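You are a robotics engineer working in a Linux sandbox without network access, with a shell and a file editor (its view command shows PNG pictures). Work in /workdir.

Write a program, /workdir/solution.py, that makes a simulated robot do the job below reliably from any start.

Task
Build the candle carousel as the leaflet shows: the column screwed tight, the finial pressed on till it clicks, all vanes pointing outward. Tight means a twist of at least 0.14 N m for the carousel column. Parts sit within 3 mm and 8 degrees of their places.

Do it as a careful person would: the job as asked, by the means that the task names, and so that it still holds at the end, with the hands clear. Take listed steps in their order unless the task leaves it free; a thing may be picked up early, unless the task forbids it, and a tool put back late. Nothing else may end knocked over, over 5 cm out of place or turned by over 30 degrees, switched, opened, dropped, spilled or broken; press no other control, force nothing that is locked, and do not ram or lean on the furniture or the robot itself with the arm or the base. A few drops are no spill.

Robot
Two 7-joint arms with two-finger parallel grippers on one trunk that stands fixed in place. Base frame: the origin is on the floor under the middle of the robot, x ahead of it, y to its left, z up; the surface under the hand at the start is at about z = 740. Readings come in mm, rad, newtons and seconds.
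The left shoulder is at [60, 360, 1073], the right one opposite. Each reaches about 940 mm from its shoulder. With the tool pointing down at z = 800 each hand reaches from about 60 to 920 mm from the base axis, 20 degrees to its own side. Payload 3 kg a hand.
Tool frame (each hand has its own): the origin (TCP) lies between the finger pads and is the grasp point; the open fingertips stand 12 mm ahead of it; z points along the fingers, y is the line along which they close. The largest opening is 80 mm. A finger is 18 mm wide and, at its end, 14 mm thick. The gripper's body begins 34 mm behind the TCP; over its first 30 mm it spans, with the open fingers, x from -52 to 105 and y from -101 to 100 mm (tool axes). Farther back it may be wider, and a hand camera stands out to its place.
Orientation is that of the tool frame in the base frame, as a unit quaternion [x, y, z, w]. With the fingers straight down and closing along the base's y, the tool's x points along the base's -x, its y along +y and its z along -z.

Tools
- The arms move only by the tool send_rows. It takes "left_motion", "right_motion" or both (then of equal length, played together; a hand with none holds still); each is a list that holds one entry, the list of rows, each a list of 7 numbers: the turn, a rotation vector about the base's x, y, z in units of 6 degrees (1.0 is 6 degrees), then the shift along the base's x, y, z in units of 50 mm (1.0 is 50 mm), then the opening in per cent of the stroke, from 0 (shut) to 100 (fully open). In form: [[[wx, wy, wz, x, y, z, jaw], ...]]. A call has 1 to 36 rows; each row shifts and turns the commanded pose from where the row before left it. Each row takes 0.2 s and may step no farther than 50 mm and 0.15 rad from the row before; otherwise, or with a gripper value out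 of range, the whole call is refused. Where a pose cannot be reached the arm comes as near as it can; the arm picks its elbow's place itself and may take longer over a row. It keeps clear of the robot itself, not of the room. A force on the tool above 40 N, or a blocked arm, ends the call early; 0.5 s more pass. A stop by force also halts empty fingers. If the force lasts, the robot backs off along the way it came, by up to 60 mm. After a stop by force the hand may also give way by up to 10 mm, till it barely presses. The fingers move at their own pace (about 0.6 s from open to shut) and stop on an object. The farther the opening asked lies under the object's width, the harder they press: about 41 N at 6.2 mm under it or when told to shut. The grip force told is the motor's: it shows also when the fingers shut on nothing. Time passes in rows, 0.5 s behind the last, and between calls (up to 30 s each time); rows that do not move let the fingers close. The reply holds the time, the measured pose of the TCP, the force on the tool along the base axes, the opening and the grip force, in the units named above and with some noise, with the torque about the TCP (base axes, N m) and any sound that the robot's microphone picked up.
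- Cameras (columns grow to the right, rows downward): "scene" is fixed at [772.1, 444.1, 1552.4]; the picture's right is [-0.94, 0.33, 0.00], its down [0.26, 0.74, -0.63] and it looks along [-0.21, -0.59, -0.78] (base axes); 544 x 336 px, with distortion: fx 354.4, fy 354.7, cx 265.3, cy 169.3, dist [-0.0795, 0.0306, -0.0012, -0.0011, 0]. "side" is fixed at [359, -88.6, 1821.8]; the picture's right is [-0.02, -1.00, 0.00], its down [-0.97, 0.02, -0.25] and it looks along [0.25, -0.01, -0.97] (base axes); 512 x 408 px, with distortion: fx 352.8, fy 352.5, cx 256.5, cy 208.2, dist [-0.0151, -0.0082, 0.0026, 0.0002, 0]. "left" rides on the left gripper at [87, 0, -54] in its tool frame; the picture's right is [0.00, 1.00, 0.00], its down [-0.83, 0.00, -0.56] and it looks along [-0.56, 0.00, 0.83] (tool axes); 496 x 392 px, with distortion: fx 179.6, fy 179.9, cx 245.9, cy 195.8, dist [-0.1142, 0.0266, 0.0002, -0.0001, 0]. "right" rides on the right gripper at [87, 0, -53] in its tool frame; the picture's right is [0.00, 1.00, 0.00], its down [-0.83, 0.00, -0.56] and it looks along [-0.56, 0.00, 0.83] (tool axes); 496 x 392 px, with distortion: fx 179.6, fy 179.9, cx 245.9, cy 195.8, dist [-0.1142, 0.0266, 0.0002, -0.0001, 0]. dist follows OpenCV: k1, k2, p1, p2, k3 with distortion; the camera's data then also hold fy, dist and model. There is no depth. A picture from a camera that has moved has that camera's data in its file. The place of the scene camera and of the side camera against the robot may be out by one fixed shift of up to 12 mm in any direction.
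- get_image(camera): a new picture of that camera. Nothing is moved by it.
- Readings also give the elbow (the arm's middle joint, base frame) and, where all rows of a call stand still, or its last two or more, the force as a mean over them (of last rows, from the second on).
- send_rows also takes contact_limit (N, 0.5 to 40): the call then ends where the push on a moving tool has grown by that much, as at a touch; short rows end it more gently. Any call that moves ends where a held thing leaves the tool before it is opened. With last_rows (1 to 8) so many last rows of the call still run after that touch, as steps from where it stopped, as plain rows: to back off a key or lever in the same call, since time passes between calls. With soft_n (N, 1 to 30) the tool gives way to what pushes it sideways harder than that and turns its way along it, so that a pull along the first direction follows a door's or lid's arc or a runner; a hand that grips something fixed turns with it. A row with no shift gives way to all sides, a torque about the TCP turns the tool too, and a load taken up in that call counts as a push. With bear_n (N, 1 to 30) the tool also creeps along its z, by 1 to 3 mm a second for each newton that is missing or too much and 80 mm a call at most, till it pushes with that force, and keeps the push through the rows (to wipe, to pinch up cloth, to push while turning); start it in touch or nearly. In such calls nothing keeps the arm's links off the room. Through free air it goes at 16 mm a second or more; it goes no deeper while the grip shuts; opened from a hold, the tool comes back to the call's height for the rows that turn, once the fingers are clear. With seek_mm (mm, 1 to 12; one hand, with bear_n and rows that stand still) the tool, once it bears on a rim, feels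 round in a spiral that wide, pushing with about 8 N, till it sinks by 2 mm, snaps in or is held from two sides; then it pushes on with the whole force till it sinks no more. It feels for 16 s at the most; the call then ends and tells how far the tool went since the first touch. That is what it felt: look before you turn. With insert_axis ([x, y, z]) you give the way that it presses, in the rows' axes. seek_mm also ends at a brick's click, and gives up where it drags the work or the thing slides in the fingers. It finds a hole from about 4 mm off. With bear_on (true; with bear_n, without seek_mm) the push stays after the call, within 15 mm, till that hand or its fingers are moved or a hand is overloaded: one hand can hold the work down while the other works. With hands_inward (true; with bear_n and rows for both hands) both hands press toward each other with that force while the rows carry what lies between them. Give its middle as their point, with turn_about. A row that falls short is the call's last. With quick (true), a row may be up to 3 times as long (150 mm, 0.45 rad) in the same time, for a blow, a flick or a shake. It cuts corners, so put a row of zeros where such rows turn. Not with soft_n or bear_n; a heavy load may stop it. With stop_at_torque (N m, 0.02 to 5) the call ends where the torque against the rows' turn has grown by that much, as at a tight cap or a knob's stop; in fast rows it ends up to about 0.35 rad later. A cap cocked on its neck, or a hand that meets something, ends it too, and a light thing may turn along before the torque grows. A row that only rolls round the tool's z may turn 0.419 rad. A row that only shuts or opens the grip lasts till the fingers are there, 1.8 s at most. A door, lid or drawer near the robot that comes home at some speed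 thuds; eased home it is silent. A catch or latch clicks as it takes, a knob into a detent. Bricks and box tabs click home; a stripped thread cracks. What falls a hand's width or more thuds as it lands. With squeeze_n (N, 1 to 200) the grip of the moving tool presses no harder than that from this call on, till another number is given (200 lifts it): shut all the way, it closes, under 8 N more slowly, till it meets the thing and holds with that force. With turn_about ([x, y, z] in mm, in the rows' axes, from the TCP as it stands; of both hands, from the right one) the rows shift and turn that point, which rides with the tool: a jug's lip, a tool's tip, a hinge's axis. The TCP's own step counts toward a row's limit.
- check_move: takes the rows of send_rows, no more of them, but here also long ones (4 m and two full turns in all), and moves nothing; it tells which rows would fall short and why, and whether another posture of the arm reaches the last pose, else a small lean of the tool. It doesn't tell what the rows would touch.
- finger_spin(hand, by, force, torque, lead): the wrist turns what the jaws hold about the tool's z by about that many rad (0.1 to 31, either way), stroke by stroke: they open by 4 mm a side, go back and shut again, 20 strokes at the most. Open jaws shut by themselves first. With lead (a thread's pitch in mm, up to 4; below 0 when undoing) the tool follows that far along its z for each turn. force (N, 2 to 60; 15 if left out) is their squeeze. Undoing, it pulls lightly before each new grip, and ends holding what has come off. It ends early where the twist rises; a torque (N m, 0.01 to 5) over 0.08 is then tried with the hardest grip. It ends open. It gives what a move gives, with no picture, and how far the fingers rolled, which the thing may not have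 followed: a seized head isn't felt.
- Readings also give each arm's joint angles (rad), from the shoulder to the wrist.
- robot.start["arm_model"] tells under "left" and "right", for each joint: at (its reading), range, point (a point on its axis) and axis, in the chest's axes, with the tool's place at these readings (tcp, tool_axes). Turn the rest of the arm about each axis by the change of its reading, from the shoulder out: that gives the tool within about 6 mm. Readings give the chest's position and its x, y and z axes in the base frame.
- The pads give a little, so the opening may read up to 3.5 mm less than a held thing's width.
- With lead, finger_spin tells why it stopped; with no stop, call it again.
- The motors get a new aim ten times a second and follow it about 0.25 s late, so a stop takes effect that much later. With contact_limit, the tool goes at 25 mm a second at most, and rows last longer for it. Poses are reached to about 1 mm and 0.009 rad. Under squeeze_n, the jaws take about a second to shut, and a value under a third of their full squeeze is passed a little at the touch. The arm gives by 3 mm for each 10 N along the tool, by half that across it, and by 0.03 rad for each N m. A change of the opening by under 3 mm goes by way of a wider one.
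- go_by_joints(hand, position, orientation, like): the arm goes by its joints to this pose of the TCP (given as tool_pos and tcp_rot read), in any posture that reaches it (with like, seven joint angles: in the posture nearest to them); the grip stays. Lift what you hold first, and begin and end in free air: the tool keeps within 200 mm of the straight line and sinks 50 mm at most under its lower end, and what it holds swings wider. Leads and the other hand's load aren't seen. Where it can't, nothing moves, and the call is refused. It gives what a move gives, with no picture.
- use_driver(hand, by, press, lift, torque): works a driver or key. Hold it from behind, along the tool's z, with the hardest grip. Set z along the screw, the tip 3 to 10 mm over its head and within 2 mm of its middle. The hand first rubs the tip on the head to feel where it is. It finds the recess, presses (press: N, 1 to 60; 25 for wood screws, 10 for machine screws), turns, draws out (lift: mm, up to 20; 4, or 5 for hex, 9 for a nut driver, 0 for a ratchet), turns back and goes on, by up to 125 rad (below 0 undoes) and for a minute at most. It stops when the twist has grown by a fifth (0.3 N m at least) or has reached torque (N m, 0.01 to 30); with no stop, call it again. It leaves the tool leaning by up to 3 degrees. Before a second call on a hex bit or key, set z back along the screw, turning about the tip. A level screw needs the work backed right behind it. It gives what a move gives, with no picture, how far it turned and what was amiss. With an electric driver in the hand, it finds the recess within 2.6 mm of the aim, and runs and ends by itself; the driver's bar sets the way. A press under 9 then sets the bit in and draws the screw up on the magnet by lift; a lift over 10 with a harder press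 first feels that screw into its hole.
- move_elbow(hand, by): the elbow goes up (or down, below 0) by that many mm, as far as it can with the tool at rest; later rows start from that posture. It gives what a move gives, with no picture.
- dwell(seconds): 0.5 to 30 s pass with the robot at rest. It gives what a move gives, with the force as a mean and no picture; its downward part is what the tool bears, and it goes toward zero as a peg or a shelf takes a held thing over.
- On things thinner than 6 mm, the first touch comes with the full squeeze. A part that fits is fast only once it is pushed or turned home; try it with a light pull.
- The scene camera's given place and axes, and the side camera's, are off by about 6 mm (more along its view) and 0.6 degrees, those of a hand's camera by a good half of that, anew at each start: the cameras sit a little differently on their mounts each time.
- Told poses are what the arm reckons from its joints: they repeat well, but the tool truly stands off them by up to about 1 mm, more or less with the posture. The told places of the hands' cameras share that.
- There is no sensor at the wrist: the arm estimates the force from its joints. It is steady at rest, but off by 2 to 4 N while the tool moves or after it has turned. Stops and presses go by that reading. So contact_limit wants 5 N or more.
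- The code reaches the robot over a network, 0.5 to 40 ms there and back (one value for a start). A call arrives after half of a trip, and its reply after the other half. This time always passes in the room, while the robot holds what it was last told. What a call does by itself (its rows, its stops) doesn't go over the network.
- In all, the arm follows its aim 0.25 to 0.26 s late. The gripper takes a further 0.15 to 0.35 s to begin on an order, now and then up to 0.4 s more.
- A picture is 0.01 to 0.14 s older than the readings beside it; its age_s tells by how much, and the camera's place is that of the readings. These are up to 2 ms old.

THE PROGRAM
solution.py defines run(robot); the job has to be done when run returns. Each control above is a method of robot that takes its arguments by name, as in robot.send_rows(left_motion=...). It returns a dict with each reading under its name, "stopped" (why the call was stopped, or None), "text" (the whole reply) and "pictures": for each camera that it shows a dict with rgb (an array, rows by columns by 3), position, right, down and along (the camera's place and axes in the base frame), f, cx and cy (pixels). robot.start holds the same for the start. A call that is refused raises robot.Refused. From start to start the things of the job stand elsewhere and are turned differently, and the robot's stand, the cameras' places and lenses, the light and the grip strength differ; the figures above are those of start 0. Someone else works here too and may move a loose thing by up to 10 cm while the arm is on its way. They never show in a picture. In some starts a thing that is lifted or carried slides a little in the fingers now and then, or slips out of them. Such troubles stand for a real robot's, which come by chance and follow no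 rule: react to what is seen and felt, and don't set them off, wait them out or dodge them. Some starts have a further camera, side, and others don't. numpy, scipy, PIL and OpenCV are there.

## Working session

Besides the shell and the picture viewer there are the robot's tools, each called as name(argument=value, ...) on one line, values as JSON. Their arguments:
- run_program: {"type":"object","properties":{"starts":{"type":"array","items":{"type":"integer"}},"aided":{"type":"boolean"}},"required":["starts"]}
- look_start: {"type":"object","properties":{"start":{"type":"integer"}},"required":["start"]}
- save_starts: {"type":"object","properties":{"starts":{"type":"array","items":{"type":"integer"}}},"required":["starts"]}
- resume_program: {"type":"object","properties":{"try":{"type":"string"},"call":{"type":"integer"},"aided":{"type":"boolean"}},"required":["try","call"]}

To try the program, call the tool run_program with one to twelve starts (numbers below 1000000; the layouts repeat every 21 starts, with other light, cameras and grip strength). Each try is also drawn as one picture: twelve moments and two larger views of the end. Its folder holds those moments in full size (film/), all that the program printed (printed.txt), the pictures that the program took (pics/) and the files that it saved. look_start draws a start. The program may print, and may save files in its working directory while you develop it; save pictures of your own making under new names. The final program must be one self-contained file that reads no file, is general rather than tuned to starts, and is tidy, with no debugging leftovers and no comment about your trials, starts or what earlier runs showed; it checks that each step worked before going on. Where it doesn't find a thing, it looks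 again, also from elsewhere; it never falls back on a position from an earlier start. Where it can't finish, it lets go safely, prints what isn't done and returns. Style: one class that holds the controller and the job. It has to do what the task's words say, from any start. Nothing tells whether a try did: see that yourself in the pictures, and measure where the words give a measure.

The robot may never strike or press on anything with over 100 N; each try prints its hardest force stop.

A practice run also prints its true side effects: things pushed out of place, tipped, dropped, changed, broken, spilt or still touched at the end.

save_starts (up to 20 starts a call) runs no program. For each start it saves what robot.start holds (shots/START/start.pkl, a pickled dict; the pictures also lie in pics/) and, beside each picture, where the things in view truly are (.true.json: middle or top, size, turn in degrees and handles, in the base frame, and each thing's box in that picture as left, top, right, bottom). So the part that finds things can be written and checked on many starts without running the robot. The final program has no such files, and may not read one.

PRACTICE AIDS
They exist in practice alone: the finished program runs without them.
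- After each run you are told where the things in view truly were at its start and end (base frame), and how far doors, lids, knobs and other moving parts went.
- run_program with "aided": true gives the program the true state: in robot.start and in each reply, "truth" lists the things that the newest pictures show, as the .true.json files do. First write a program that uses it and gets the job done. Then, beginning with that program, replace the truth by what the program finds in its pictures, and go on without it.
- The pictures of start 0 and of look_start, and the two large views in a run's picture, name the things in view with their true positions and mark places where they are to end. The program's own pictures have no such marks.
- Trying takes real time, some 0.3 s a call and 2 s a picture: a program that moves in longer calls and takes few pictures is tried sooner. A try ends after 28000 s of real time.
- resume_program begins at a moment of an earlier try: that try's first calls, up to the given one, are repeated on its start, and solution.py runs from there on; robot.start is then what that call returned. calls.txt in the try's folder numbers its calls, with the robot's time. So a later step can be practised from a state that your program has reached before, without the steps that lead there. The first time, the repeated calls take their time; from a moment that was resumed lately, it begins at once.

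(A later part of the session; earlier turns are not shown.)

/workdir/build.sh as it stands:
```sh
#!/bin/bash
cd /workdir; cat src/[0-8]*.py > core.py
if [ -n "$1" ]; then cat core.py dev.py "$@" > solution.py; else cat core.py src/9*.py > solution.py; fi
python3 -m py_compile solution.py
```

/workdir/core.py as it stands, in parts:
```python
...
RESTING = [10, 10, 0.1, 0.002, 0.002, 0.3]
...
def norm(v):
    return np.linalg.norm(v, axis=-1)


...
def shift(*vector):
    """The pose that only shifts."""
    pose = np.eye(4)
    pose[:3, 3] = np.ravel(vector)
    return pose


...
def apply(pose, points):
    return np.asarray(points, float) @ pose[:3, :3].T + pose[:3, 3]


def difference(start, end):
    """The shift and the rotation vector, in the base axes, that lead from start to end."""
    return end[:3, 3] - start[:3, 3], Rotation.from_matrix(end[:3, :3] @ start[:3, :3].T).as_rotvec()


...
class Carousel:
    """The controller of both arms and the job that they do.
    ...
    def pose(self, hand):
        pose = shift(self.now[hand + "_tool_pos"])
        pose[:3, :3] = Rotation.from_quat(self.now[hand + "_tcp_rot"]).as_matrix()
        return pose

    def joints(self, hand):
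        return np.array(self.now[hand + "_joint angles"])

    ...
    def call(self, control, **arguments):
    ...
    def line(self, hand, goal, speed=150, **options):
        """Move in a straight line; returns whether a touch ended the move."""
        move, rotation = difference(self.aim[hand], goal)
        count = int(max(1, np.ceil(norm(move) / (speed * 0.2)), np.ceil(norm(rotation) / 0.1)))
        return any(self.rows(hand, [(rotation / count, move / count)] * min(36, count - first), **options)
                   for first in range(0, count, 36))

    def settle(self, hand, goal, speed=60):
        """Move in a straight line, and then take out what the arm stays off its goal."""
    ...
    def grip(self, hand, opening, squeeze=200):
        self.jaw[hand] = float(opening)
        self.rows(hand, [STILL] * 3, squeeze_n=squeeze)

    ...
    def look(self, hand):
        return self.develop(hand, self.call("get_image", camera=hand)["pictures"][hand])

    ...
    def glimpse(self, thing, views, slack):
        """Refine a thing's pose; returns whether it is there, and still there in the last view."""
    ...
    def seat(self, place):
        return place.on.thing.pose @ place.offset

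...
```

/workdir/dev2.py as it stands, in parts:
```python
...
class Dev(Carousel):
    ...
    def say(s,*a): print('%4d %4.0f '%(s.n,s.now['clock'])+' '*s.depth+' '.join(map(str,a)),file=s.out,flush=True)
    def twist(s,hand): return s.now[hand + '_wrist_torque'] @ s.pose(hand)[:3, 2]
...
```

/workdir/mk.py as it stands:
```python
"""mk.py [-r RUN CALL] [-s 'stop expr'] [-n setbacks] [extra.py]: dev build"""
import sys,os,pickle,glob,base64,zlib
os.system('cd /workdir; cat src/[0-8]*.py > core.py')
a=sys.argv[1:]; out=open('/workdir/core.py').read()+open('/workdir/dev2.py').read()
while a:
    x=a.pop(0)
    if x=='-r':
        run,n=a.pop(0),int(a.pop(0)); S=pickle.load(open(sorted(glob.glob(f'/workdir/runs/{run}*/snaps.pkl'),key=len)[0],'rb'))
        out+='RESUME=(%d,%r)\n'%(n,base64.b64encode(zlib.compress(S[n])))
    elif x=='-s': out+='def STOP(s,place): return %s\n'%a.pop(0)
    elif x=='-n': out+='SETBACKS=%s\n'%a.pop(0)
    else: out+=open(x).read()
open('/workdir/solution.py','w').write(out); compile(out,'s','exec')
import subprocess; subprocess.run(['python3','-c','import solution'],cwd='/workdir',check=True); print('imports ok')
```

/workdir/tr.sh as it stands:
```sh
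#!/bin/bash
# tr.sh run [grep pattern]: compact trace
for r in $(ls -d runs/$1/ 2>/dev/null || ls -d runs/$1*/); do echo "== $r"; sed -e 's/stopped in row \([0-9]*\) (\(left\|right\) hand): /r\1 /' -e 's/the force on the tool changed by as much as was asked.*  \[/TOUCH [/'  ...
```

```bash
cd /workdir && for r in 031_start25 031_start50 031_start60 031_start71 031_start81 031_start88; do ./tr.sh $r rolled 200 | tail -7; done
```

```text
 503 754 rolled 0.3 z 877.5 -0.2 F 12.4 tz 0.02 [(758.0, -95.0), (835.0, -3.0)]
 505 756 rolled 0.3 z 877.4 -0.1 F 11.2 tz -0.13 [(758.0, -95.0), (835.0, -19.0)]
 507 757 rolled 0.3 z 877.1 -0.3 F 12.6 tz -0.27 [(758.0, -95.0), (835.0, -36.0)]
 509 759 rolled 0.3 z 876.1 -1.0 F 9.5 tz -0.11 [(758.0, -95.0), (835.0, -36.0)]
 511 760 rolled 0.3 z 875.3 -0.8 F 7.5 tz -0.33 [(758.0, -96.0), (835.0, -37.0)]
 520 770 rolled 0.3 z 876.6 -1.6 F 7.2 tz -0.18 [(758.0, -97.0), (835.0, -37.0)]
 522 771 rolled 0.3 z 875.8 -0.8 F 8.6 tz -0.45 [(758.0, -98.0), (835.0, -38.0)]
 329 451 rolled 0.3 z 877.5 -0.1 F 7.1 tz -0.15 [(758.0, 160.0), (835.0, 170.0)]
 331 453 rolled 0.3 z 876.7 -0.8 F 5.3 tz -0.04 [(758.0, 159.0), (835.0, 167.0)]
 333 454 rolled 0.3 z 876.1 -0.6 F 8.0 tz -0.26 [(758.0, 157.0), (835.0, 164.0)]
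 335 456 rolled 0.3 z 875.3 -0.8 F 4.3 tz -0.18 [(758.0, 157.0), (835.0, 164.0)]
 337 457 rolled 0.3 z 874.8 -0.5 F 2.8 tz -0.13 [(758.0, 156.0), (835.0, 164.0)]
 346 467 rolled 0.3 z 876.5 -1.3 F 6.3 tz -0.16 [(758.0, 156.0), (835.0, 164.0)]
 348 469 rolled 0.3 z 875.4 -1.1 F 4.7 tz -0.26 [(758.0, 155.0), (835.0, 163.0)]
 372 545 rolled 0.3 z 876.9 -0.1 F 11.8 tz -0.06 [(758.0, -90.0), (835.0, 171.0)]
 374 546 rolled 0.3 z 876.8 -0.1 F 10.6 tz -0.08 [(758.0, -90.0), (835.0, 154.0)]
 376 548 rolled 0.3 z 875.8 -1.0 F 8.0 tz -0.18 [(758.0, -90.0), (835.0, 149.0)]
 378 550 rolled 0.3 z 874.9 -0.9 F 5.9 tz -0.38 [(758.0, -90.0), (835.0, 140.0)]
 380 551 rolled 0.3 z 873.9 -1.0 F 4.7 tz -0.11 [(758.0, -90.0), (835.0, 140.0)]
 389 560 rolled 0.3 z 874.8 -1.8 F 9.5 tz -0.30 [(758.0, -90.0), (835.0, 140.0)]
 391 562 rolled 0.3 z 874.0 -0.8 F 3.5 tz -0.20 [(758.0, -90.0), (835.0, 140.0)]
 372 531 rolled 0.3 z 876.2 +0.0 F 10.8 tz -0.07 [(758.0, 174.0), (835.0, -156.0)]
 374 532 rolled 0.3 z 876.1 -0.1 F 6.3 tz -0.31 [(758.0, 174.0), (835.0, -172.0)]
 376 534 rolled 0.3 z 875.7 -0.4 F 4.9 tz -0.48 [(758.0, 174.0), (835.0, 178.0)]
 378 536 rolled 0.3 z 874.4 -1.3 F 2.1 tz -0.35 [(758.0, 174.0), (835.0, 178.0)]
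 380 537 rolled 0.3 z 873.7 -0.7 F 0.3 tz -0.53 [(758.0, 172.0), (835.0, 175.0)]
 389 547 rolled 0.3 z 875.8 -1.5 F 7.9 tz -0.19 [(758.0, 172.0), (835.0, 175.0)]
 391 548 rolled 0.3 z 874.5 -1.3 F 5.3 tz -0.31 [(758.0, 172.0), (835.0, 175.0)]
 330 510 rolled 0.3 z 876.0 -0.2 F 12.7 tz 0.06 [(758.0, -90.0), (835.0, 179.0)]
 332 512 rolled 0.3 z 876.0 +0.0 F 11.6 tz 0.05 [(758.0, -90.0), (835.0, 161.0)]
 334 514 rolled 0.3 z 875.8 -0.2 F 10.5 tz 0.01 [(758.0, -90.0), (835.0, 144.0)]
 336 515 rolled 0.3 z 874.6 -1.2 F 6.4 tz -0.10 [(758.0, -90.0), (835.0, 138.0)]
 338 517 rolled 0.3 z 874.1 -0.5 F 6.6 tz 0.06 [(758.0, -90.0), (835.0, 138.0)]
 347 526 rolled 0.3 z 874.7 -1.9 F 6.3 tz -0.30 [(758.0, -91.0), (835.0, 138.0)]
 349 528 rolled 0.3 z 873.8 -0.9 F 8.7 tz -0.26 [(758.0, -91.0), (835.0, 138.0)]
 320 425 rolled 0.3 z 876.6 -0.1 F 12.8 tz -0.09 [(758.0, -91.0), (835.0, 1.0)]
 322 427 rolled 0.3 z 876.5 -0.1 F 11.2 tz -0.31 [(758.0, -91.0), (835.0, -16.0)]
 324 428 rolled 0.3 z 876.2 -0.3 F 9.8 tz -0.41 [(758.0, -91.0), (835.0, -31.0)]
 326 430 rolled 0.3 z 875.0 -1.2 F 7.4 tz -0.35 [(758.0, -91.0), (835.0, -31.0)]
 328 432 rolled 0.3 z 874.3 -0.7 F 7.9 tz -0.58 [(758.0, -91.0), (835.0, -31.0)]
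 337 440 rolled 0.3 z 875.3 -1.5 F 8.5 tz -0.39 [(758.0, -92.0), (835.0, -32.0)]
 339 442 rolled 0.3 z 874.1 -1.2 F 8.2 tz -0.35 [(758.0, -92.0), (835.0, -32.0)]
```

```bash
cd /workdir && cat > x_twist.py <<'E'
Dev.make_room=lambda s: None
_scr=Dev.screw
def _yaws(s):
    s.look(s.hh)
    return [x['yaw'] for n in ('carousel base','carousel column') for x in s.now.get('truth',[]) if x['name']==n]
def _screw(s,hand,place,free):
    _scr(s,hand,place,free); s.hh=hand
    base=s.base.thing
    def press(depth): s.line(hand, shift(0, 0, s.pose(hand)[2, 3] - s.aim[hand][2, 3] - depth) @ s.aim[hand], 20)
    def rest():
        v=[]
        for _ in range(2):
            s.call('dwell',seconds=0.5); v.append(s.twist(hand))
        return np.mean(v)
    def roll(a,st,**k): return Carousel.roll(s,hand,a,st,**k)
    def centre(look=True):
        if look: s.glimpse(base,[s.look(hand)],RESTING)
        m=apply(s.seat(place),113*Z); s.settle(hand, shift(m - s.aim[hand][:3, 3]) @ s.aim[hand], 20)
    s.say('X start',_yaws(s),'grip force',s.now[hand+'_finger_force'])
    s.grip(hand,40); centre()
    j=s.joints(hand)[6]
    if j>0: roll(-min(j+1,3),0.41)
    for T in (0.14,0.2,0.26,0.32,0.4,2.0):
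        out=[]
        for gripped in (0,1):
            roll(-0.45,0.3); roll(0.15,0.15)
            centre(False)
            if gripped: s.grip(hand,0,squeeze=30); press(6)
            t0=rest(); a0=s.pose(hand)
            st=roll(0.3,0.15 if T>1 else 0.05,stop_at_torque=T); t1=s.twist(hand); t2=rest()
            out.append('%s stop=%d ang %.2f d %.2f %.2f Fz %.0f'%('grip' if gripped else 'open',st,norm(difference(a0,s.pose(hand))[1]),t0-t1,t0-t2,s.now[hand+'_ft_force'][2]))
            if gripped:
                press(0); t3=rest(); s.grip(hand,40); out.append('release %.2f %.2f'%(rest()-t2,rest()-t3))
        s.say('X T=%.2f'%T,*out,_yaws(s))
        centre()
    for T in (0.2,0.3):
        r=s.call('finger_spin',hand=hand,by=0.6,force=15,torque=T,lead=1.5); s.aim[hand]=s.pose(hand)
        s.say('X spin',T,[l for l in r['text'].split('\n') if 'stop' in l or 'rolled' in l or 'stroke' in l],_yaws(s))
        s.grip(hand,40); centre()
    for squeeze in (6,10,14,18,24,30):
        roll(0.4,0.3); roll(-0.1,0.1); centre(False); s.grip(hand,0,squeeze=squeeze); press(3)
        t0=rest(); roll(-0.3,0.15); t1=s.twist(hand); t2=rest(); press(0); s.grip(hand,40)
        s.say('X undo squeeze',squeeze,'d %.2f %.2f release %.2f'%(t1-t0,t2-t0,t2-rest()),_yaws(s))
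    raise KeyboardInterrupt
Dev.screw=_screw
E
python3 mk.py x_twist.py
```

```text
imports ok
```

run_program(starts=[0,2,7,11,50,81], aided=true)

```text
start 0: the program ran to its end; ended at 698 s after 616 calls; force stops 0; side effects: none; picture: runs/033_start0/film.png
truly, at the start (base frame, mm): carousel base middle [587.0, -150.0, 758.0], turned -90.0 degrees; tealight holder middle [584.0, 177.0, 746.0], turned -104.0 degrees; tall tealight middle [466.0, 112.0, 749.0], turned -79.0 degrees; tealight holder middle [728.0, 150.0, 746.0], turned -91.0 degrees; tall tealight middle [447.0, -75.0, 749.0], turned -30.0 degrees; tealight holder middle [543.0, -10.0, 746.0], turned -67.0 degrees; tall tealight middle [371.0, -49.0, 749.0], turned -135.0 degrees; vane hub middle [535.0, -353.0, 762.0], turned -155.0 degrees; blue vane middle [644.0, -344.0, 765.0], turned -94.0 degrees; blue vane middle [716.0, -209.0, 751.0], turned 69.0 degrees; blue vane middle [688.0, 0.0, 751.0], turned -19.0 degrees; blue vane middle [658.0, -487.0, 769.0], turned 98.0 degrees; blue vane middle [435.0, -218.0, 751.0], turned 75.0 degrees; blue vane middle [793.0, -457.0, 751.0], turned -150.0 degrees; carousel column middle [489.0, -501.0, 811.0], turned -19.0 degrees; red finial middle [614.0, -530.0, 758.0], turned 167.0 degrees
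truly, at the end (base frame, mm): carousel base middle [584.0, -150.0, 758.0], turned -94.0 degrees; tealight holder middle [559.0, -99.0, 766.0], turned -115.0 degrees; tall tealight middle [553.0, -198.0, 772.0], turned -87.0 degrees; tealight holder middle [552.0, -198.0, 766.0], turned -101.0 degrees; tall tealight middle [641.0, -154.0, 772.0], turned -41.0 degrees; tealight holder middle [642.0, -155.0, 766.0], turned -77.0 degrees; tall tealight middle [559.0, -99.0, 772.0], turned -143.0 degrees; vane hub middle [535.0, -353.0, 762.0], turned -155.0 degrees; blue vane middle [644.0, -344.0, 765.0], turned -94.0 degrees; blue vane middle [716.0, -209.0, 751.0], turned 69.0 degrees; blue vane middle [688.0, 0.0, 751.0], turned -19.0 degrees; blue vane middle [658.0, -487.0, 769.0], turned 98.0 degrees; blue vane middle [435.0, -218.0, 751.0], turned 75.0 degrees; blue vane middle [793.0, -457.0, 751.0], turned -150.0 degrees; carousel column middle [584.0, -150.0, 835.0], turned 12.0 degrees; red finial middle [614.0, -530.0, 758.0], turned 167.0 degrees
stopped as planned

start 2: the program ran to its end; ended at 709 s after 618 calls; force stops 0; side effects: none; picture: runs/033_start2/film.png
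truly, at the start (base frame, mm): carousel base middle [654.0, -204.0, 758.0], turned -88.0 degrees; tealight holder middle [580.0, -21.0, 746.0], turned 99.0 degrees; tall tealight middle [822.0, -115.0, 749.0], turned -91.0 degrees; tealight holder middle [809.0, -276.0, 746.0], turned -69.0 degrees; tall tealight middle [728.0, 141.0, 749.0], turned 107.0 degrees; tealight holder middle [491.0, 71.0, 746.0], turned -59.0 degrees; tall tealight middle [736.0, -47.0, 749.0], turned -56.0 degrees; vane hub middle [540.0, -434.0, 762.0], turned -75.0 degrees; blue vane middle [559.0, -531.0, 751.0], turned -2.0 degrees; blue vane middle [482.0, -265.0, 751.0], turned -148.0 degrees; blue vane middle [816.0, -382.0, 765.0], turned -90.0 degrees; blue vane middle [832.0, -617.0, 751.0], turned -69.0 degrees; blue vane middle [900.0, -456.0, 751.0], turned -12.0 degrees; blue vane middle [671.0, -514.0, 751.0], turned 80.0 degrees; carousel column middle [457.0, -524.0, 811.0], turned 99.0 degrees; red finial middle [660.0, -360.0, 758.0], turned -66.0 degrees
truly, at the end (base frame, mm): carousel base middle [651.0, -205.0, 758.0], turned -96.0 degrees; tealight holder middle [627.0, -152.0, 766.0], turned 84.0 degrees; tall tealight middle [626.0, -152.0, 772.0], turned -148.0 degrees; tealight holder middle [708.0, -211.0, 766.0], turned -81.0 degrees; tall tealight middle [617.0, -251.0, 772.0], turned -102.0 degrees; tealight holder middle [617.0, -252.0, 766.0], turned -64.0 degrees; tall tealight middle [708.0, -210.0, 772.0], turned -65.0 degrees; vane hub middle [540.0, -434.0, 762.0], turned -75.0 degrees; blue vane middle [559.0, -531.0, 751.0], turned -2.0 degrees; blue vane middle [482.0, -265.0, 751.0], turned -148.0 degrees; blue vane middle [816.0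, -382.0, 765.0], turned -90.0 degrees; blue vane middle [832.0, -617.0, 751.0], turned -69.0 degrees; blue vane middle [900.0, -456.0, 751.0], turned -12.0 degrees; blue vane middle [671.0, -514.0, 751.0], turned 80.0 degrees; carousel column middle [651.0, -205.0, 835.0], turned 120.0 degrees; red finial middle [660.0, -360.0, 758.0], turned -66.0 degrees
stopped as planned

start 7: the program ran to its end; ended at 740 s after 643 calls; force stops 0; side effects: none; picture: runs/033_start7/film.png
truly, at the start (base frame, mm): carousel base middle [632.0, -201.0, 758.0], turned -96.0 degrees; tealight holder middle [777.0, -40.0, 746.0], turned 8.0 degrees; tall tealight middle [497.0, -28.0, 749.0], turned 85.0 degrees; tealight holder middle [390.0, -99.0, 746.0], turned 127.0 degrees; tall tealight middle [629.0, 85.0, 749.0], turned 74.0 degrees; tealight holder middle [735.0, 54.0, 746.0], turned 2.0 degrees; tall tealight middle [781.0, -189.0, 749.0], turned -34.0 degrees; vane hub middle [571.0, -428.0, 762.0], turned -88.0 degrees; blue vane middle [682.0, -698.0, 751.0], turned -27.0 degrees; blue vane middle [713.0, -458.0, 765.0], turned -94.0 degrees; blue vane middle [442.0, -254.0, 751.0], turned 103.0 degrees; blue vane middle [738.0, -384.0, 749.0], turned 168.0 degrees; blue vane middle [366.0, -377.0, 751.0], turned 130.0 degrees; blue vane middle [869.0, -537.0, 751.0], turned 39.0 degrees; carousel column middle [361.0, -468.0, 811.0], turned 141.0 degrees; red finial middle [605.0, -569.0, 758.0], turned -96.0 degrees
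truly, at the end (base frame, mm): carousel base middle [630.0, -199.0, 758.0], turned -112.0 degrees; tealight holder middle [685.0, -220.0, 766.0], turned -9.0 degrees; tall tealight middle [621.0, -141.0, 772.0], turned 75.0 degrees; tealight holder middle [621.0, -142.0, 766.0], turned 112.0 degrees; tall tealight middle [586.0, -235.0, 772.0], turned 66.0 degrees; tealight holder middle [585.0, -235.0, 766.0], turned -15.0 degrees; tall tealight middle [685.0, -220.0, 772.0], turned -42.0 degrees; vane hub middle [571.0, -428.0, 762.0], turned -88.0 degrees; blue vane middle [682.0, -698.0, 751.0], turned -27.0 degrees; blue vane middle [713.0, -458.0, 765.0], turned -94.0 degrees; blue vane middle [442.0, -254.0, 751.0], turned 103.0 degrees; blue vane middle [738.0, -384.0, 749.0], turned 168.0 degrees; blue vane middle [366.0, -377.0, 751.0], turned 130.0 degrees; blue vane middle [869.0, -537.0, 751.0], turned 39.0 degrees; carousel column middle [630.0, -199.0, 835.0], turned 144.0 degrees; red finial middle [605.0, -569.0, 758.0], turned -96.0 degrees
stopped as planned

start 11: the program ran to its end; ended at 692 s after 612 calls; force stops 0; side effects: none; picture: runs/033_start11/film.png
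truly, at the start (base frame, mm): carousel base middle [594.0, -188.0, 758.0], turned -94.0 degrees; tealight holder middle [605.0, 16.0, 746.0], turned -27.0 degrees; tall tealight middle [731.0, -109.0, 749.0], turned -170.0 degrees; tealight holder middle [372.0, 46.0, 746.0], turned 170.0 degrees; tall tealight middle [374.0, -110.0, 749.0], turned 125.0 degrees; tealight holder middle [651.0, 99.0, 746.0], turned 22.0 degrees; tall tealight middle [510.0, -10.0, 749.0], turned 103.0 degrees; vane hub middle [521.0, -408.0, 762.0], turned -104.0 degrees; blue vane middle [404.0, -493.0, 751.0], turned -119.0 degrees; blue vane middle [753.0, -242.0, 751.0], turned -74.0 degrees; blue vane middle [466.0, -579.0, 751.0], turned -108.0 degrees; blue vane middle [402.0, -311.0, 751.0], turned -105.0 degrees; blue vane middle [747.0, -329.0, 757.0], turned 101.0 degrees; blue vane middle [606.0, -558.0, 761.0], turned 41.0 degrees; carousel column middle [409.0, -394.0, 811.0], turned 55.0 degrees; red finial middle [464.0, -113.0, 758.0], turned -78.0 degrees
truly, at the end (base frame, mm): carousel base middle [590.0, -190.0, 758.0], turned -106.0 degrees; tealight holder middle [646.0, -205.0, 766.0], turned -48.0 degrees; tall tealight middle [646.0, -204.0, 772.0], turned -177.0 degrees; tealight holder middle [549.0, -229.0, 766.0], turned 164.0 degrees; tall tealight middle [548.0, -229.0, 772.0], turned 116.0 degrees; tealight holder middle [576.0, -134.0, 766.0], turned 5.0 degrees; tall tealight middle [575.0, -134.0, 772.0], turned 97.0 degrees; vane hub middle [521.0, -408.0, 762.0], turned -104.0 degrees; blue vane middle [404.0, -493.0, 751.0], turned -119.0 degrees; blue vane middle [753.0, -242.0, 751.0], turned -74.0 degrees; blue vane middle [466.0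, -579.0, 751.0], turned -108.0 degrees; blue vane middle [402.0, -311.0, 751.0], turned -105.0 degrees; blue vane middle [747.0, -329.0, 757.0], turned 101.0 degrees; blue vane middle [606.0, -558.0, 761.0], turned 41.0 degrees; carousel column middle [590.0, -190.0, 835.0], turned 73.0 degrees; red finial middle [464.0, -113.0, 758.0], turned -78.0 degrees
stopped as planned

start 50: the program ran to its end; ended at 755 s after 637 calls; force stops 0; side effects: none; picture: runs/033_start50/film.png
truly, at the start (base frame, mm): carousel base middle [774.0, -52.0, 758.0], turned 176.0 degrees; tealight holder middle [530.0, 15.0, 746.0], turned 20.0 degrees; tall tealight middle [636.0, 45.0, 749.0], turned -180.0 degrees; tealight holder middle [830.0, 92.0, 746.0], turned -179.0 degrees; tall tealight middle [529.0, 191.0, 749.0], turned -67.0 degrees; tealight holder middle [506.0, -130.0, 746.0], turned -111.0 degrees; tall tealight middle [688.0, 192.0, 749.0], turned 147.0 degrees; vane hub middle [619.0, -285.0, 762.0], turned -87.0 degrees; blue vane middle [624.0, -399.0, 751.0], turned -138.0 degrees; blue vane middle [653.0, -166.0, 751.0], turned -95.0 degrees; blue vane middle [697.0, -585.0, 751.0], turned 66.0 degrees; blue vane middle [925.0, -497.0, 751.0], turned -52.0 degrees; blue vane middle [813.0, -475.0, 757.0], turned 46.0 degrees; blue vane middle [629.0, -565.0, 751.0], turned -92.0 degrees; carousel column middle [430.0, -222.0, 811.0], turned -171.0 degrees; red finial middle [499.0, -364.0, 758.0], turned -176.0 degrees
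truly, at the end (base frame, mm): carousel base middle [770.0, -51.0, 758.0], turned 170.0 degrees; tealight holder middle [725.0, -13.0, 766.0], turned 16.0 degrees; tall tealight middle [824.0, -31.0, 772.0], turned -149.0 degrees; tealight holder middle [824.0, -31.0, 766.0], turned -176.0 degrees; tall tealight middle [759.0, -107.0, 772.0], turned -78.0 degrees; tealight holder middle [760.0, -108.0, 766.0], turned -110.0 degrees; tall tealight middle [725.0, -13.0, 772.0], turned 135.0 degrees; vane hub middle [619.0, -285.0, 762.0], turned -87.0 degrees; blue vane middle [624.0, -399.0, 751.0], turned -138.0 degrees; blue vane middle [653.0, -166.0, 751.0], turned -95.0 degrees; blue vane middle [697.0, -585.0, 751.0], turned 66.0 degrees; blue vane middle [925.0, -497.0, 751.0], turned -52.0 degrees; blue vane middle [813.0, -475.0, 757.0], turned 46.0 degrees; blue vane middle [629.0, -565.0, 751.0], turned -92.0 degrees; carousel column middle [770.0, -51.0, 835.0], turned -138.0 degrees; red finial middle [499.0, -364.0, 758.0], turned -176.0 degrees
stopped as planned

start 81: the program ran to its end; ended at 708 s after 616 calls; force stops 0; side effects: none; picture: runs/033_start81/film.png
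truly, at the start (base frame, mm): carousel base middle [663.0, -253.0, 758.0], turned -90.0 degrees; tealight holder middle [849.0, 64.0, 746.0], turned -175.0 degrees; tall tealight middle [387.0, -186.0, 749.0], turned -78.0 degrees; tealight holder middle [597.0, 120.0, 746.0], turned 51.0 degrees; tall tealight middle [502.0, -159.0, 749.0], turned -12.0 degrees; tealight holder middle [400.0, -23.0, 746.0], turned -13.0 degrees; tall tealight middle [676.0, -89.0, 749.0], turned -127.0 degrees; vane hub middle [445.0, -528.0, 762.0], turned -178.0 degrees; blue vane middle [882.0, -510.0, 751.0], turned -44.0 degrees; blue vane middle [545.0, -452.0, 751.0], turned 167.0 degrees; blue vane middle [508.0, -292.0, 751.0], turned -33.0 degrees; blue vane middle [636.0, -584.0, 751.0], turned 109.0 degrees; blue vane middle [773.0, -323.0, 751.0], turned 89.0 degrees; blue vane middle [753.0, -600.0, 763.0], turned 23.0 degrees; carousel column middle [576.0, -503.0, 811.0], turned 146.0 degrees; red finial middle [469.0, -449.0, 758.0], turned 68.0 degrees
truly, at the end (base frame, mm): carousel base middle [658.0, -257.0, 758.0], turned -90.0 degrees; tealight holder middle [629.0, -207.0, 766.0], turned -149.0 degrees; tall tealight middle [630.0, -308.0, 772.0], turned -75.0 degrees; tealight holder middle [629.0, -307.0, 766.0], turned 43.0 degrees; tall tealight middle [629.0, -208.0, 772.0], turned -3.0 degrees; tealight holder middle [715.0, -258.0, 766.0], turned -6.0 degrees; tall tealight middle [715.0, -258.0, 772.0], turned -135.0 degrees; vane hub middle [445.0, -528.0, 762.0], turned -178.0 degrees; blue vane middle [882.0, -510.0, 751.0], turned -44.0 degrees; blue vane middle [545.0, -452.0, 751.0], turned 167.0 degrees; blue vane middle [508.0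, -292.0, 751.0], turned -33.0 degrees; blue vane middle [636.0, -584.0, 751.0], turned 109.0 degrees; blue vane middle [773.0, -323.0, 751.0], turned 89.0 degrees; blue vane middle [753.0, -600.0, 763.0], turned 23.0 degrees; carousel column middle [658.0, -257.0, 835.0], turned -172.0 degrees; red finial middle [469.0, -449.0, 758.0], turned 68.0 degrees
stopped as planned
```

```bash
cd /workdir && cp bak/final_c.py solution.py; grep -h -E " X " runs/033_*/trace.txt | sed -e 's/^ *[0-9]* *[0-9]* *//' | cut -c1-200
```

```text
X start [-96.0, -17.0] grip force 24.7
X T=0.14 open stop=0 ang 0.30 d -0.03 -0.01 Fz 0 grip stop=1 ang 0.13 d 0.03 -0.04 Fz 0 release -0.22 -0.20 [-96.0, -16.0]
X T=0.20 open stop=0 ang 0.30 d 0.01 0.01 Fz -1 grip stop=1 ang 0.13 d -0.09 -0.11 Fz -0 release -0.10 -0.05 [-96.0, -16.0]
X T=0.26 open stop=0 ang 0.30 d -0.17 -0.17 Fz -1 grip stop=1 ang 0.05 d -0.00 -0.04 Fz 1 release 0.02 0.01 [-95.0, -15.0]
X T=0.32 open stop=0 ang 0.30 d -0.20 -0.25 Fz 1 grip stop=1 ang 0.09 d 0.33 0.35 Fz 2 release -0.12 -0.14 [-93.0, -13.0]
X T=0.40 open stop=0 ang 0.30 d -0.23 -0.21 Fz -1 grip stop=0 ang 0.31 d -0.02 -0.04 Fz 6 release 0.01 0.02 [-93.0, -13.0]
X T=2.00 open stop=0 ang 0.30 d 0.08 0.08 Fz -3 grip stop=0 ang 0.30 d -0.11 -0.13 Fz 7 release -0.00 -0.01 [-93.0, -12.0]
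X spin 0.2 ['fingers rolled: 0.035', 'strokes: 2', 'stopped: the twist at the wrist rose to the torque asked for'] [-93.0, -13.0]
X spin 0.3 ['fingers rolled: 0.593', 'strokes: 1'] [-95.0, -15.0]
X undo squeeze 6 d -0.24 -0.19 release -0.02 [-94.0, -15.0]
X undo squeeze 10 d -0.16 -0.17 release -0.10 [-94.0, -15.0]
X undo squeeze 14 d -0.24 -0.30 release -0.09 [-94.0, -15.0]
X undo squeeze 18 d 0.06 0.04 release -0.04 [-94.0, -15.0]
X undo squeeze 24 d -0.04 -0.03 release 0.09 [-94.0, 2.0]
X undo squeeze 30 d -0.13 -0.17 release 0.06 [-94.0, 12.0]
X start [-97.0, 48.0] grip force 24.7
X T=0.14 open stop=1 ang 0.19 d 0.07 0.09 Fz -1 grip stop=1 ang 0.08 d -0.08 -0.02 Fz -0 release -0.02 -0.00 [-96.0, 49.0]
X T=0.20 open stop=0 ang 0.30 d -0.16 -0.16 Fz -0 grip stop=1 ang 0.18 d 0.00 0.04 Fz -0 release 0.01 0.02 [-95.0, 51.0]
X T=0.26 open stop=0 ang 0.30 d -0.06 -0.04 Fz -0 grip stop=0 ang 0.30 d 0.12 0.09 Fz 8 release 0.09 0.07 [-95.0, 49.0]
X T=0.32 open stop=0 ang 0.30 d 0.10 0.08 Fz -1 grip stop=1 ang 0.08 d -0.07 -0.10 Fz 1 release -0.10 -0.07 [-95.0, 50.0]
X T=0.40 open stop=0 ang 0.31 d 0.18 0.17 Fz -1 grip stop=1 ang 0.19 d 0.08 0.07 Fz 2 release 0.05 0.08 [-95.0, 50.0]
X T=2.00 open stop=0 ang 0.30 d 0.22 0.23 Fz 1 grip stop=0 ang 0.29 d 0.41 0.37 Fz 8 release 0.32 0.09 [-96.0, 49.0]
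X spin 0.2 ['fingers rolled: 0.017', 'strokes: 2', 'stopped: the twist at the wrist rose to the torque asked for'] [-104.0, 40.0]
X spin 0.3 ['fingers rolled: 0.593', 'strokes: 1'] [-106.0, 39.0]
X undo squeeze 6 d -0.22 -0.21 release -0.03 [-106.0, 39.0]
X undo squeeze 10 d -0.09 -0.14 release -0.04 [-106.0, 39.0]
X undo squeeze 14 d -0.15 -0.16 release -0.02 [-106.0, 39.0]
X undo squeeze 18 d -0.20 -0.19 release 0.05 [-106.0, 39.0]
X undo squeeze 24 d 0.05 0.03 release 0.11 [-106.0, 56.0]
X undo squeeze 30 d 0.06 0.07 release 0.05 [-106.0, 73.0]
X start [-93.0, 102.0] grip force 29.8
X T=0.14 open stop=1 ang 0.30 d 0.17 0.17 Fz -1 grip stop=1 ang 0.22 d -0.17 -0.17 Fz -2 release -0.07 -0.02 [-94.0, 101.0]
X T=0.20 open stop=0 ang 0.30 d -0.20 -0.20 Fz -1 grip stop=1 ang 0.03 d 0.30 0.23 Fz -1 release -0.10 -0.09 [-92.0, 103.0]
X T=0.26 open stop=0 ang 0.29 d 0.10 0.05 Fz -1 grip stop=1 ang 0.12 d -0.33 -0.33 Fz 0 release 0.03 0.02 [-93.0, 103.0]
X T=0.32 open stop=0 ang 0.31 d 0.22 0.22 Fz 0 grip stop=1 ang 0.17 d -0.21 -0.18 Fz -0 release -0.17 -0.15 [-92.0, 103.0]
X T=0.40 open stop=0 ang 0.30 d 0.06 0.01 Fz 1 grip stop=0 ang 0.29 d 0.23 0.19 Fz 8 release 0.31 0.09 [-93.0, 102.0]
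X T=2.00 open stop=0 ang 0.30 d 0.05 0.12 Fz -1 grip stop=0 ang 0.29 d 0.06 0.15 Fz 6 release 0.36 0.00 [-93.0, 102.0]
X spin 0.2 ['fingers rolled: 0.035', 'strokes: 2', 'stopped: the twist at the wrist rose to the torque asked for'] [-95.0, 100.0]
X spin 0.3 ['fingers rolled: 0.593', 'strokes: 1'] [-96.0, 99.0]
X undo squeeze 6 d -0.05 -0.06 release 0.00 [-96.0, 99.0]
X undo squeeze 10 d 0.03 0.03 release 0.11 [-96.0, 99.0]
X undo squeeze 14 d -0.18 -0.16 release -0.12 [-96.0, 99.0]
X undo squeeze 18 d -0.12 -0.11 release -0.09 [-97.0, 99.0]
X undo squeeze 24 d 0.12 0.09 release 0.05 [-97.0, 102.0]
X undo squeeze 30 d -0.12 -0.06 release 0.04 [-96.0, 120.0]
X start [171.0, -174.0] grip force 29.4
X T=0.14 open stop=0 ang 0.30 d -0.08 -0.14 Fz 2 grip stop=1 ang 0.02 d -0.12 -0.16 Fz 0 release -0.12 -0.12 [171.0, -173.0]
X T=0.20 open stop=0 ang 0.30 d 0.25 0.25 Fz 0 grip stop=1 ang 0.03 d -0.14 -0.15 Fz 1 release -0.13 -0.10 [172.0, -171.0]
X T=0.26 open stop=0 ang 0.30 d -0.24 -0.24 Fz 0 grip stop=1 ang 0.12 d -0.18 -0.17 Fz -0 release -0.14 -0.10 [172.0, -173.0]
X T=0.32 open stop=0 ang 0.30 d 0.11 0.04 Fz 0 grip stop=1 ang 0.03 d 0.04 0.05 Fz -1 release 0.01 0.02 [172.0, -173.0]
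X T=0.40 open stop=0 ang 0.30 d -0.05 -0.09 Fz -0 grip stop=0 ang 0.29 d 0.35 0.40 Fz 7 release 0.43 0.09 [171.0, -174.0]
X T=2.00 open stop=0 ang 0.30 d -0.12 -0.13 Fz 0 grip stop=0 ang 0.29 d 0.42 0.44 Fz 5 release 0.39 0.13 [170.0, -175.0]
X spin 0.2 ['fingers rolled: 0.017', 'strokes: 2', 'stopped: the twist at the wrist rose to the torque asked for'] [169.0, -176.0]
X spin 0.3 ['fingers rolled: 0.593', 'strokes: 1'] [168.0, -177.0]
X undo squeeze 6 d 0.09 0.07 release -0.05 [169.0, -175.0]
X undo squeeze 10 d -0.08 -0.10 release 0.02 [169.0, -175.0]
X undo squeeze 14 d -0.04 -0.04 release 0.01 [169.0, -176.0]
X undo squeeze 18 d 0.03 0.02 release 0.07 [170.0, -172.0]
X undo squeeze 24 d 0.17 0.15 release 0.15 [170.0, -155.0]
X undo squeeze 30 d 0.11 0.13 release 0.13 [170.0, -138.0]
X start [-96.0, 134.0] grip force 24.8
X T=0.14 open stop=0 ang 0.30 d -0.11 -0.08 Fz -2 grip stop=1 ang 0.01 d 0.19 0.14 Fz -1 release -0.06 -0.03 [-95.0, 135.0]
X T=0.20 open stop=0 ang 0.30 d -0.13 -0.15 Fz 1 grip stop=1 ang 0.24 d 0.03 0.06 Fz 2 release -0.08 -0.08 [-94.0, 136.0]
X T=0.26 open stop=0 ang 0.29 d 0.06 0.09 Fz -0 grip stop=0 ang 0.30 d 0.21 0.21 Fz 6 release 0.23 0.04 [-95.0, 135.0]
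X T=0.32 open stop=0 ang 0.30 d 0.00 -0.00 Fz 0 grip stop=0 ang 0.30 d -0.06 -0.10 Fz 9 release 0.03 -0.03 [-95.0, 135.0]
X T=0.40 open stop=0 ang 0.31 d 0.14 0.13 Fz 2 grip stop=0 ang 0.30 d 0.00 -0.01 Fz 8 release 0.21 0.10 [-95.0, 135.0]
X T=2.00 open stop=0 ang 0.30 d 0.07 -0.06 Fz -0 grip stop=0 ang 0.30 d -0.01 -0.04 Fz 8 release -0.04 0.08 [-95.0, 135.0]
X spin 0.2 ['fingers rolled: 0.035', 'strokes: 2', 'stopped: the twist at the wrist rose to the torque asked for'] [-95.0, 134.0]
X spin 0.3 ['fingers rolled: 0.593', 'strokes: 1'] [-112.0, 118.0]
X undo squeeze 6 d -0.08 -0.10 release -0.01 [-112.0, 118.0]
X undo squeeze 10 d 0.05 0.02 release 0.11 [-112.0, 118.0]
X undo squeeze 14 d 0.02 0.04 release 0.08 [-112.0, 119.0]
X undo squeeze 18 d 0.22 0.20 release 0.23 [-112.0, 125.0]
X undo squeeze 24 d 0.10 0.13 release 0.19 [-112.0, 127.0]
X undo squeeze 30 d -0.04 -0.09 release 0.07 [-112.0, 144.0]
X start [-92.0, 136.0] grip force 22.3
X T=0.14 open stop=0 ang 0.30 d -0.26 -0.25 Fz -1 grip stop=1 ang 0.02 d 0.03 0.04 Fz 0 release -0.07 -0.07 [-91.0, 137.0]
X T=0.20 open stop=0 ang 0.30 d 0.01 0.04 Fz -1 grip stop=1 ang 0.15 d -0.05 -0.07 Fz -0 release -0.06 -0.04 [-91.0, 137.0]
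X T=0.26 open stop=0 ang 0.30 d -0.24 -0.26 Fz -0 grip stop=0 ang 0.29 d 0.11 0.07 Fz 8 release 0.12 -0.02 [-91.0, 136.0]
X T=0.32 open stop=0 ang 0.30 d 0.06 0.07 Fz -3 grip stop=1 ang 0.29 d -0.01 -0.07 Fz 2 release -0.19 -0.19 [-91.0, 136.0]
X T=0.40 open stop=0 ang 0.30 d 0.12 0.15 Fz -0 grip stop=0 ang 0.30 d -0.24 -0.27 Fz 8 release 0.17 0.01 [-92.0, 136.0]
X T=2.00 open stop=0 ang 0.30 d 0.28 0.28 Fz 4 grip stop=0 ang 0.30 d 0.15 0.19 Fz 9 release 0.21 0.10 [-92.0, 136.0]
X spin 0.2 ['fingers rolled: 0.035', 'strokes: 2', 'stopped: the twist at the wrist rose to the torque asked for'] [-92.0, 136.0]
X spin 0.3 ['fingers rolled: 0.593', 'strokes: 1'] [-96.0, 132.0]
X undo squeeze 6 d -0.05 -0.02 release -0.00 [-94.0, 133.0]
X undo squeeze 10 d -0.22 -0.22 release 0.06 [-92.0, 135.0]
X undo squeeze 14 d -0.02 -0.05 release 0.08 [-91.0, 137.0]
X undo squeeze 18 d 0.21 0.21 release 0.07 [-90.0, 154.0]
X undo squeeze 24 d -0.11 -0.12 release -0.01 [-90.0, 171.0]
X undo squeeze 30 d 0.02 0.04 release -0.02 [-90.0, -172.0]
```

```bash
cd /workdir && grep -l -i crack runs/033_*/trace.txt; ./build.sh && cmp solution.py bak/final_c.py && echo same
```

```text
same
```

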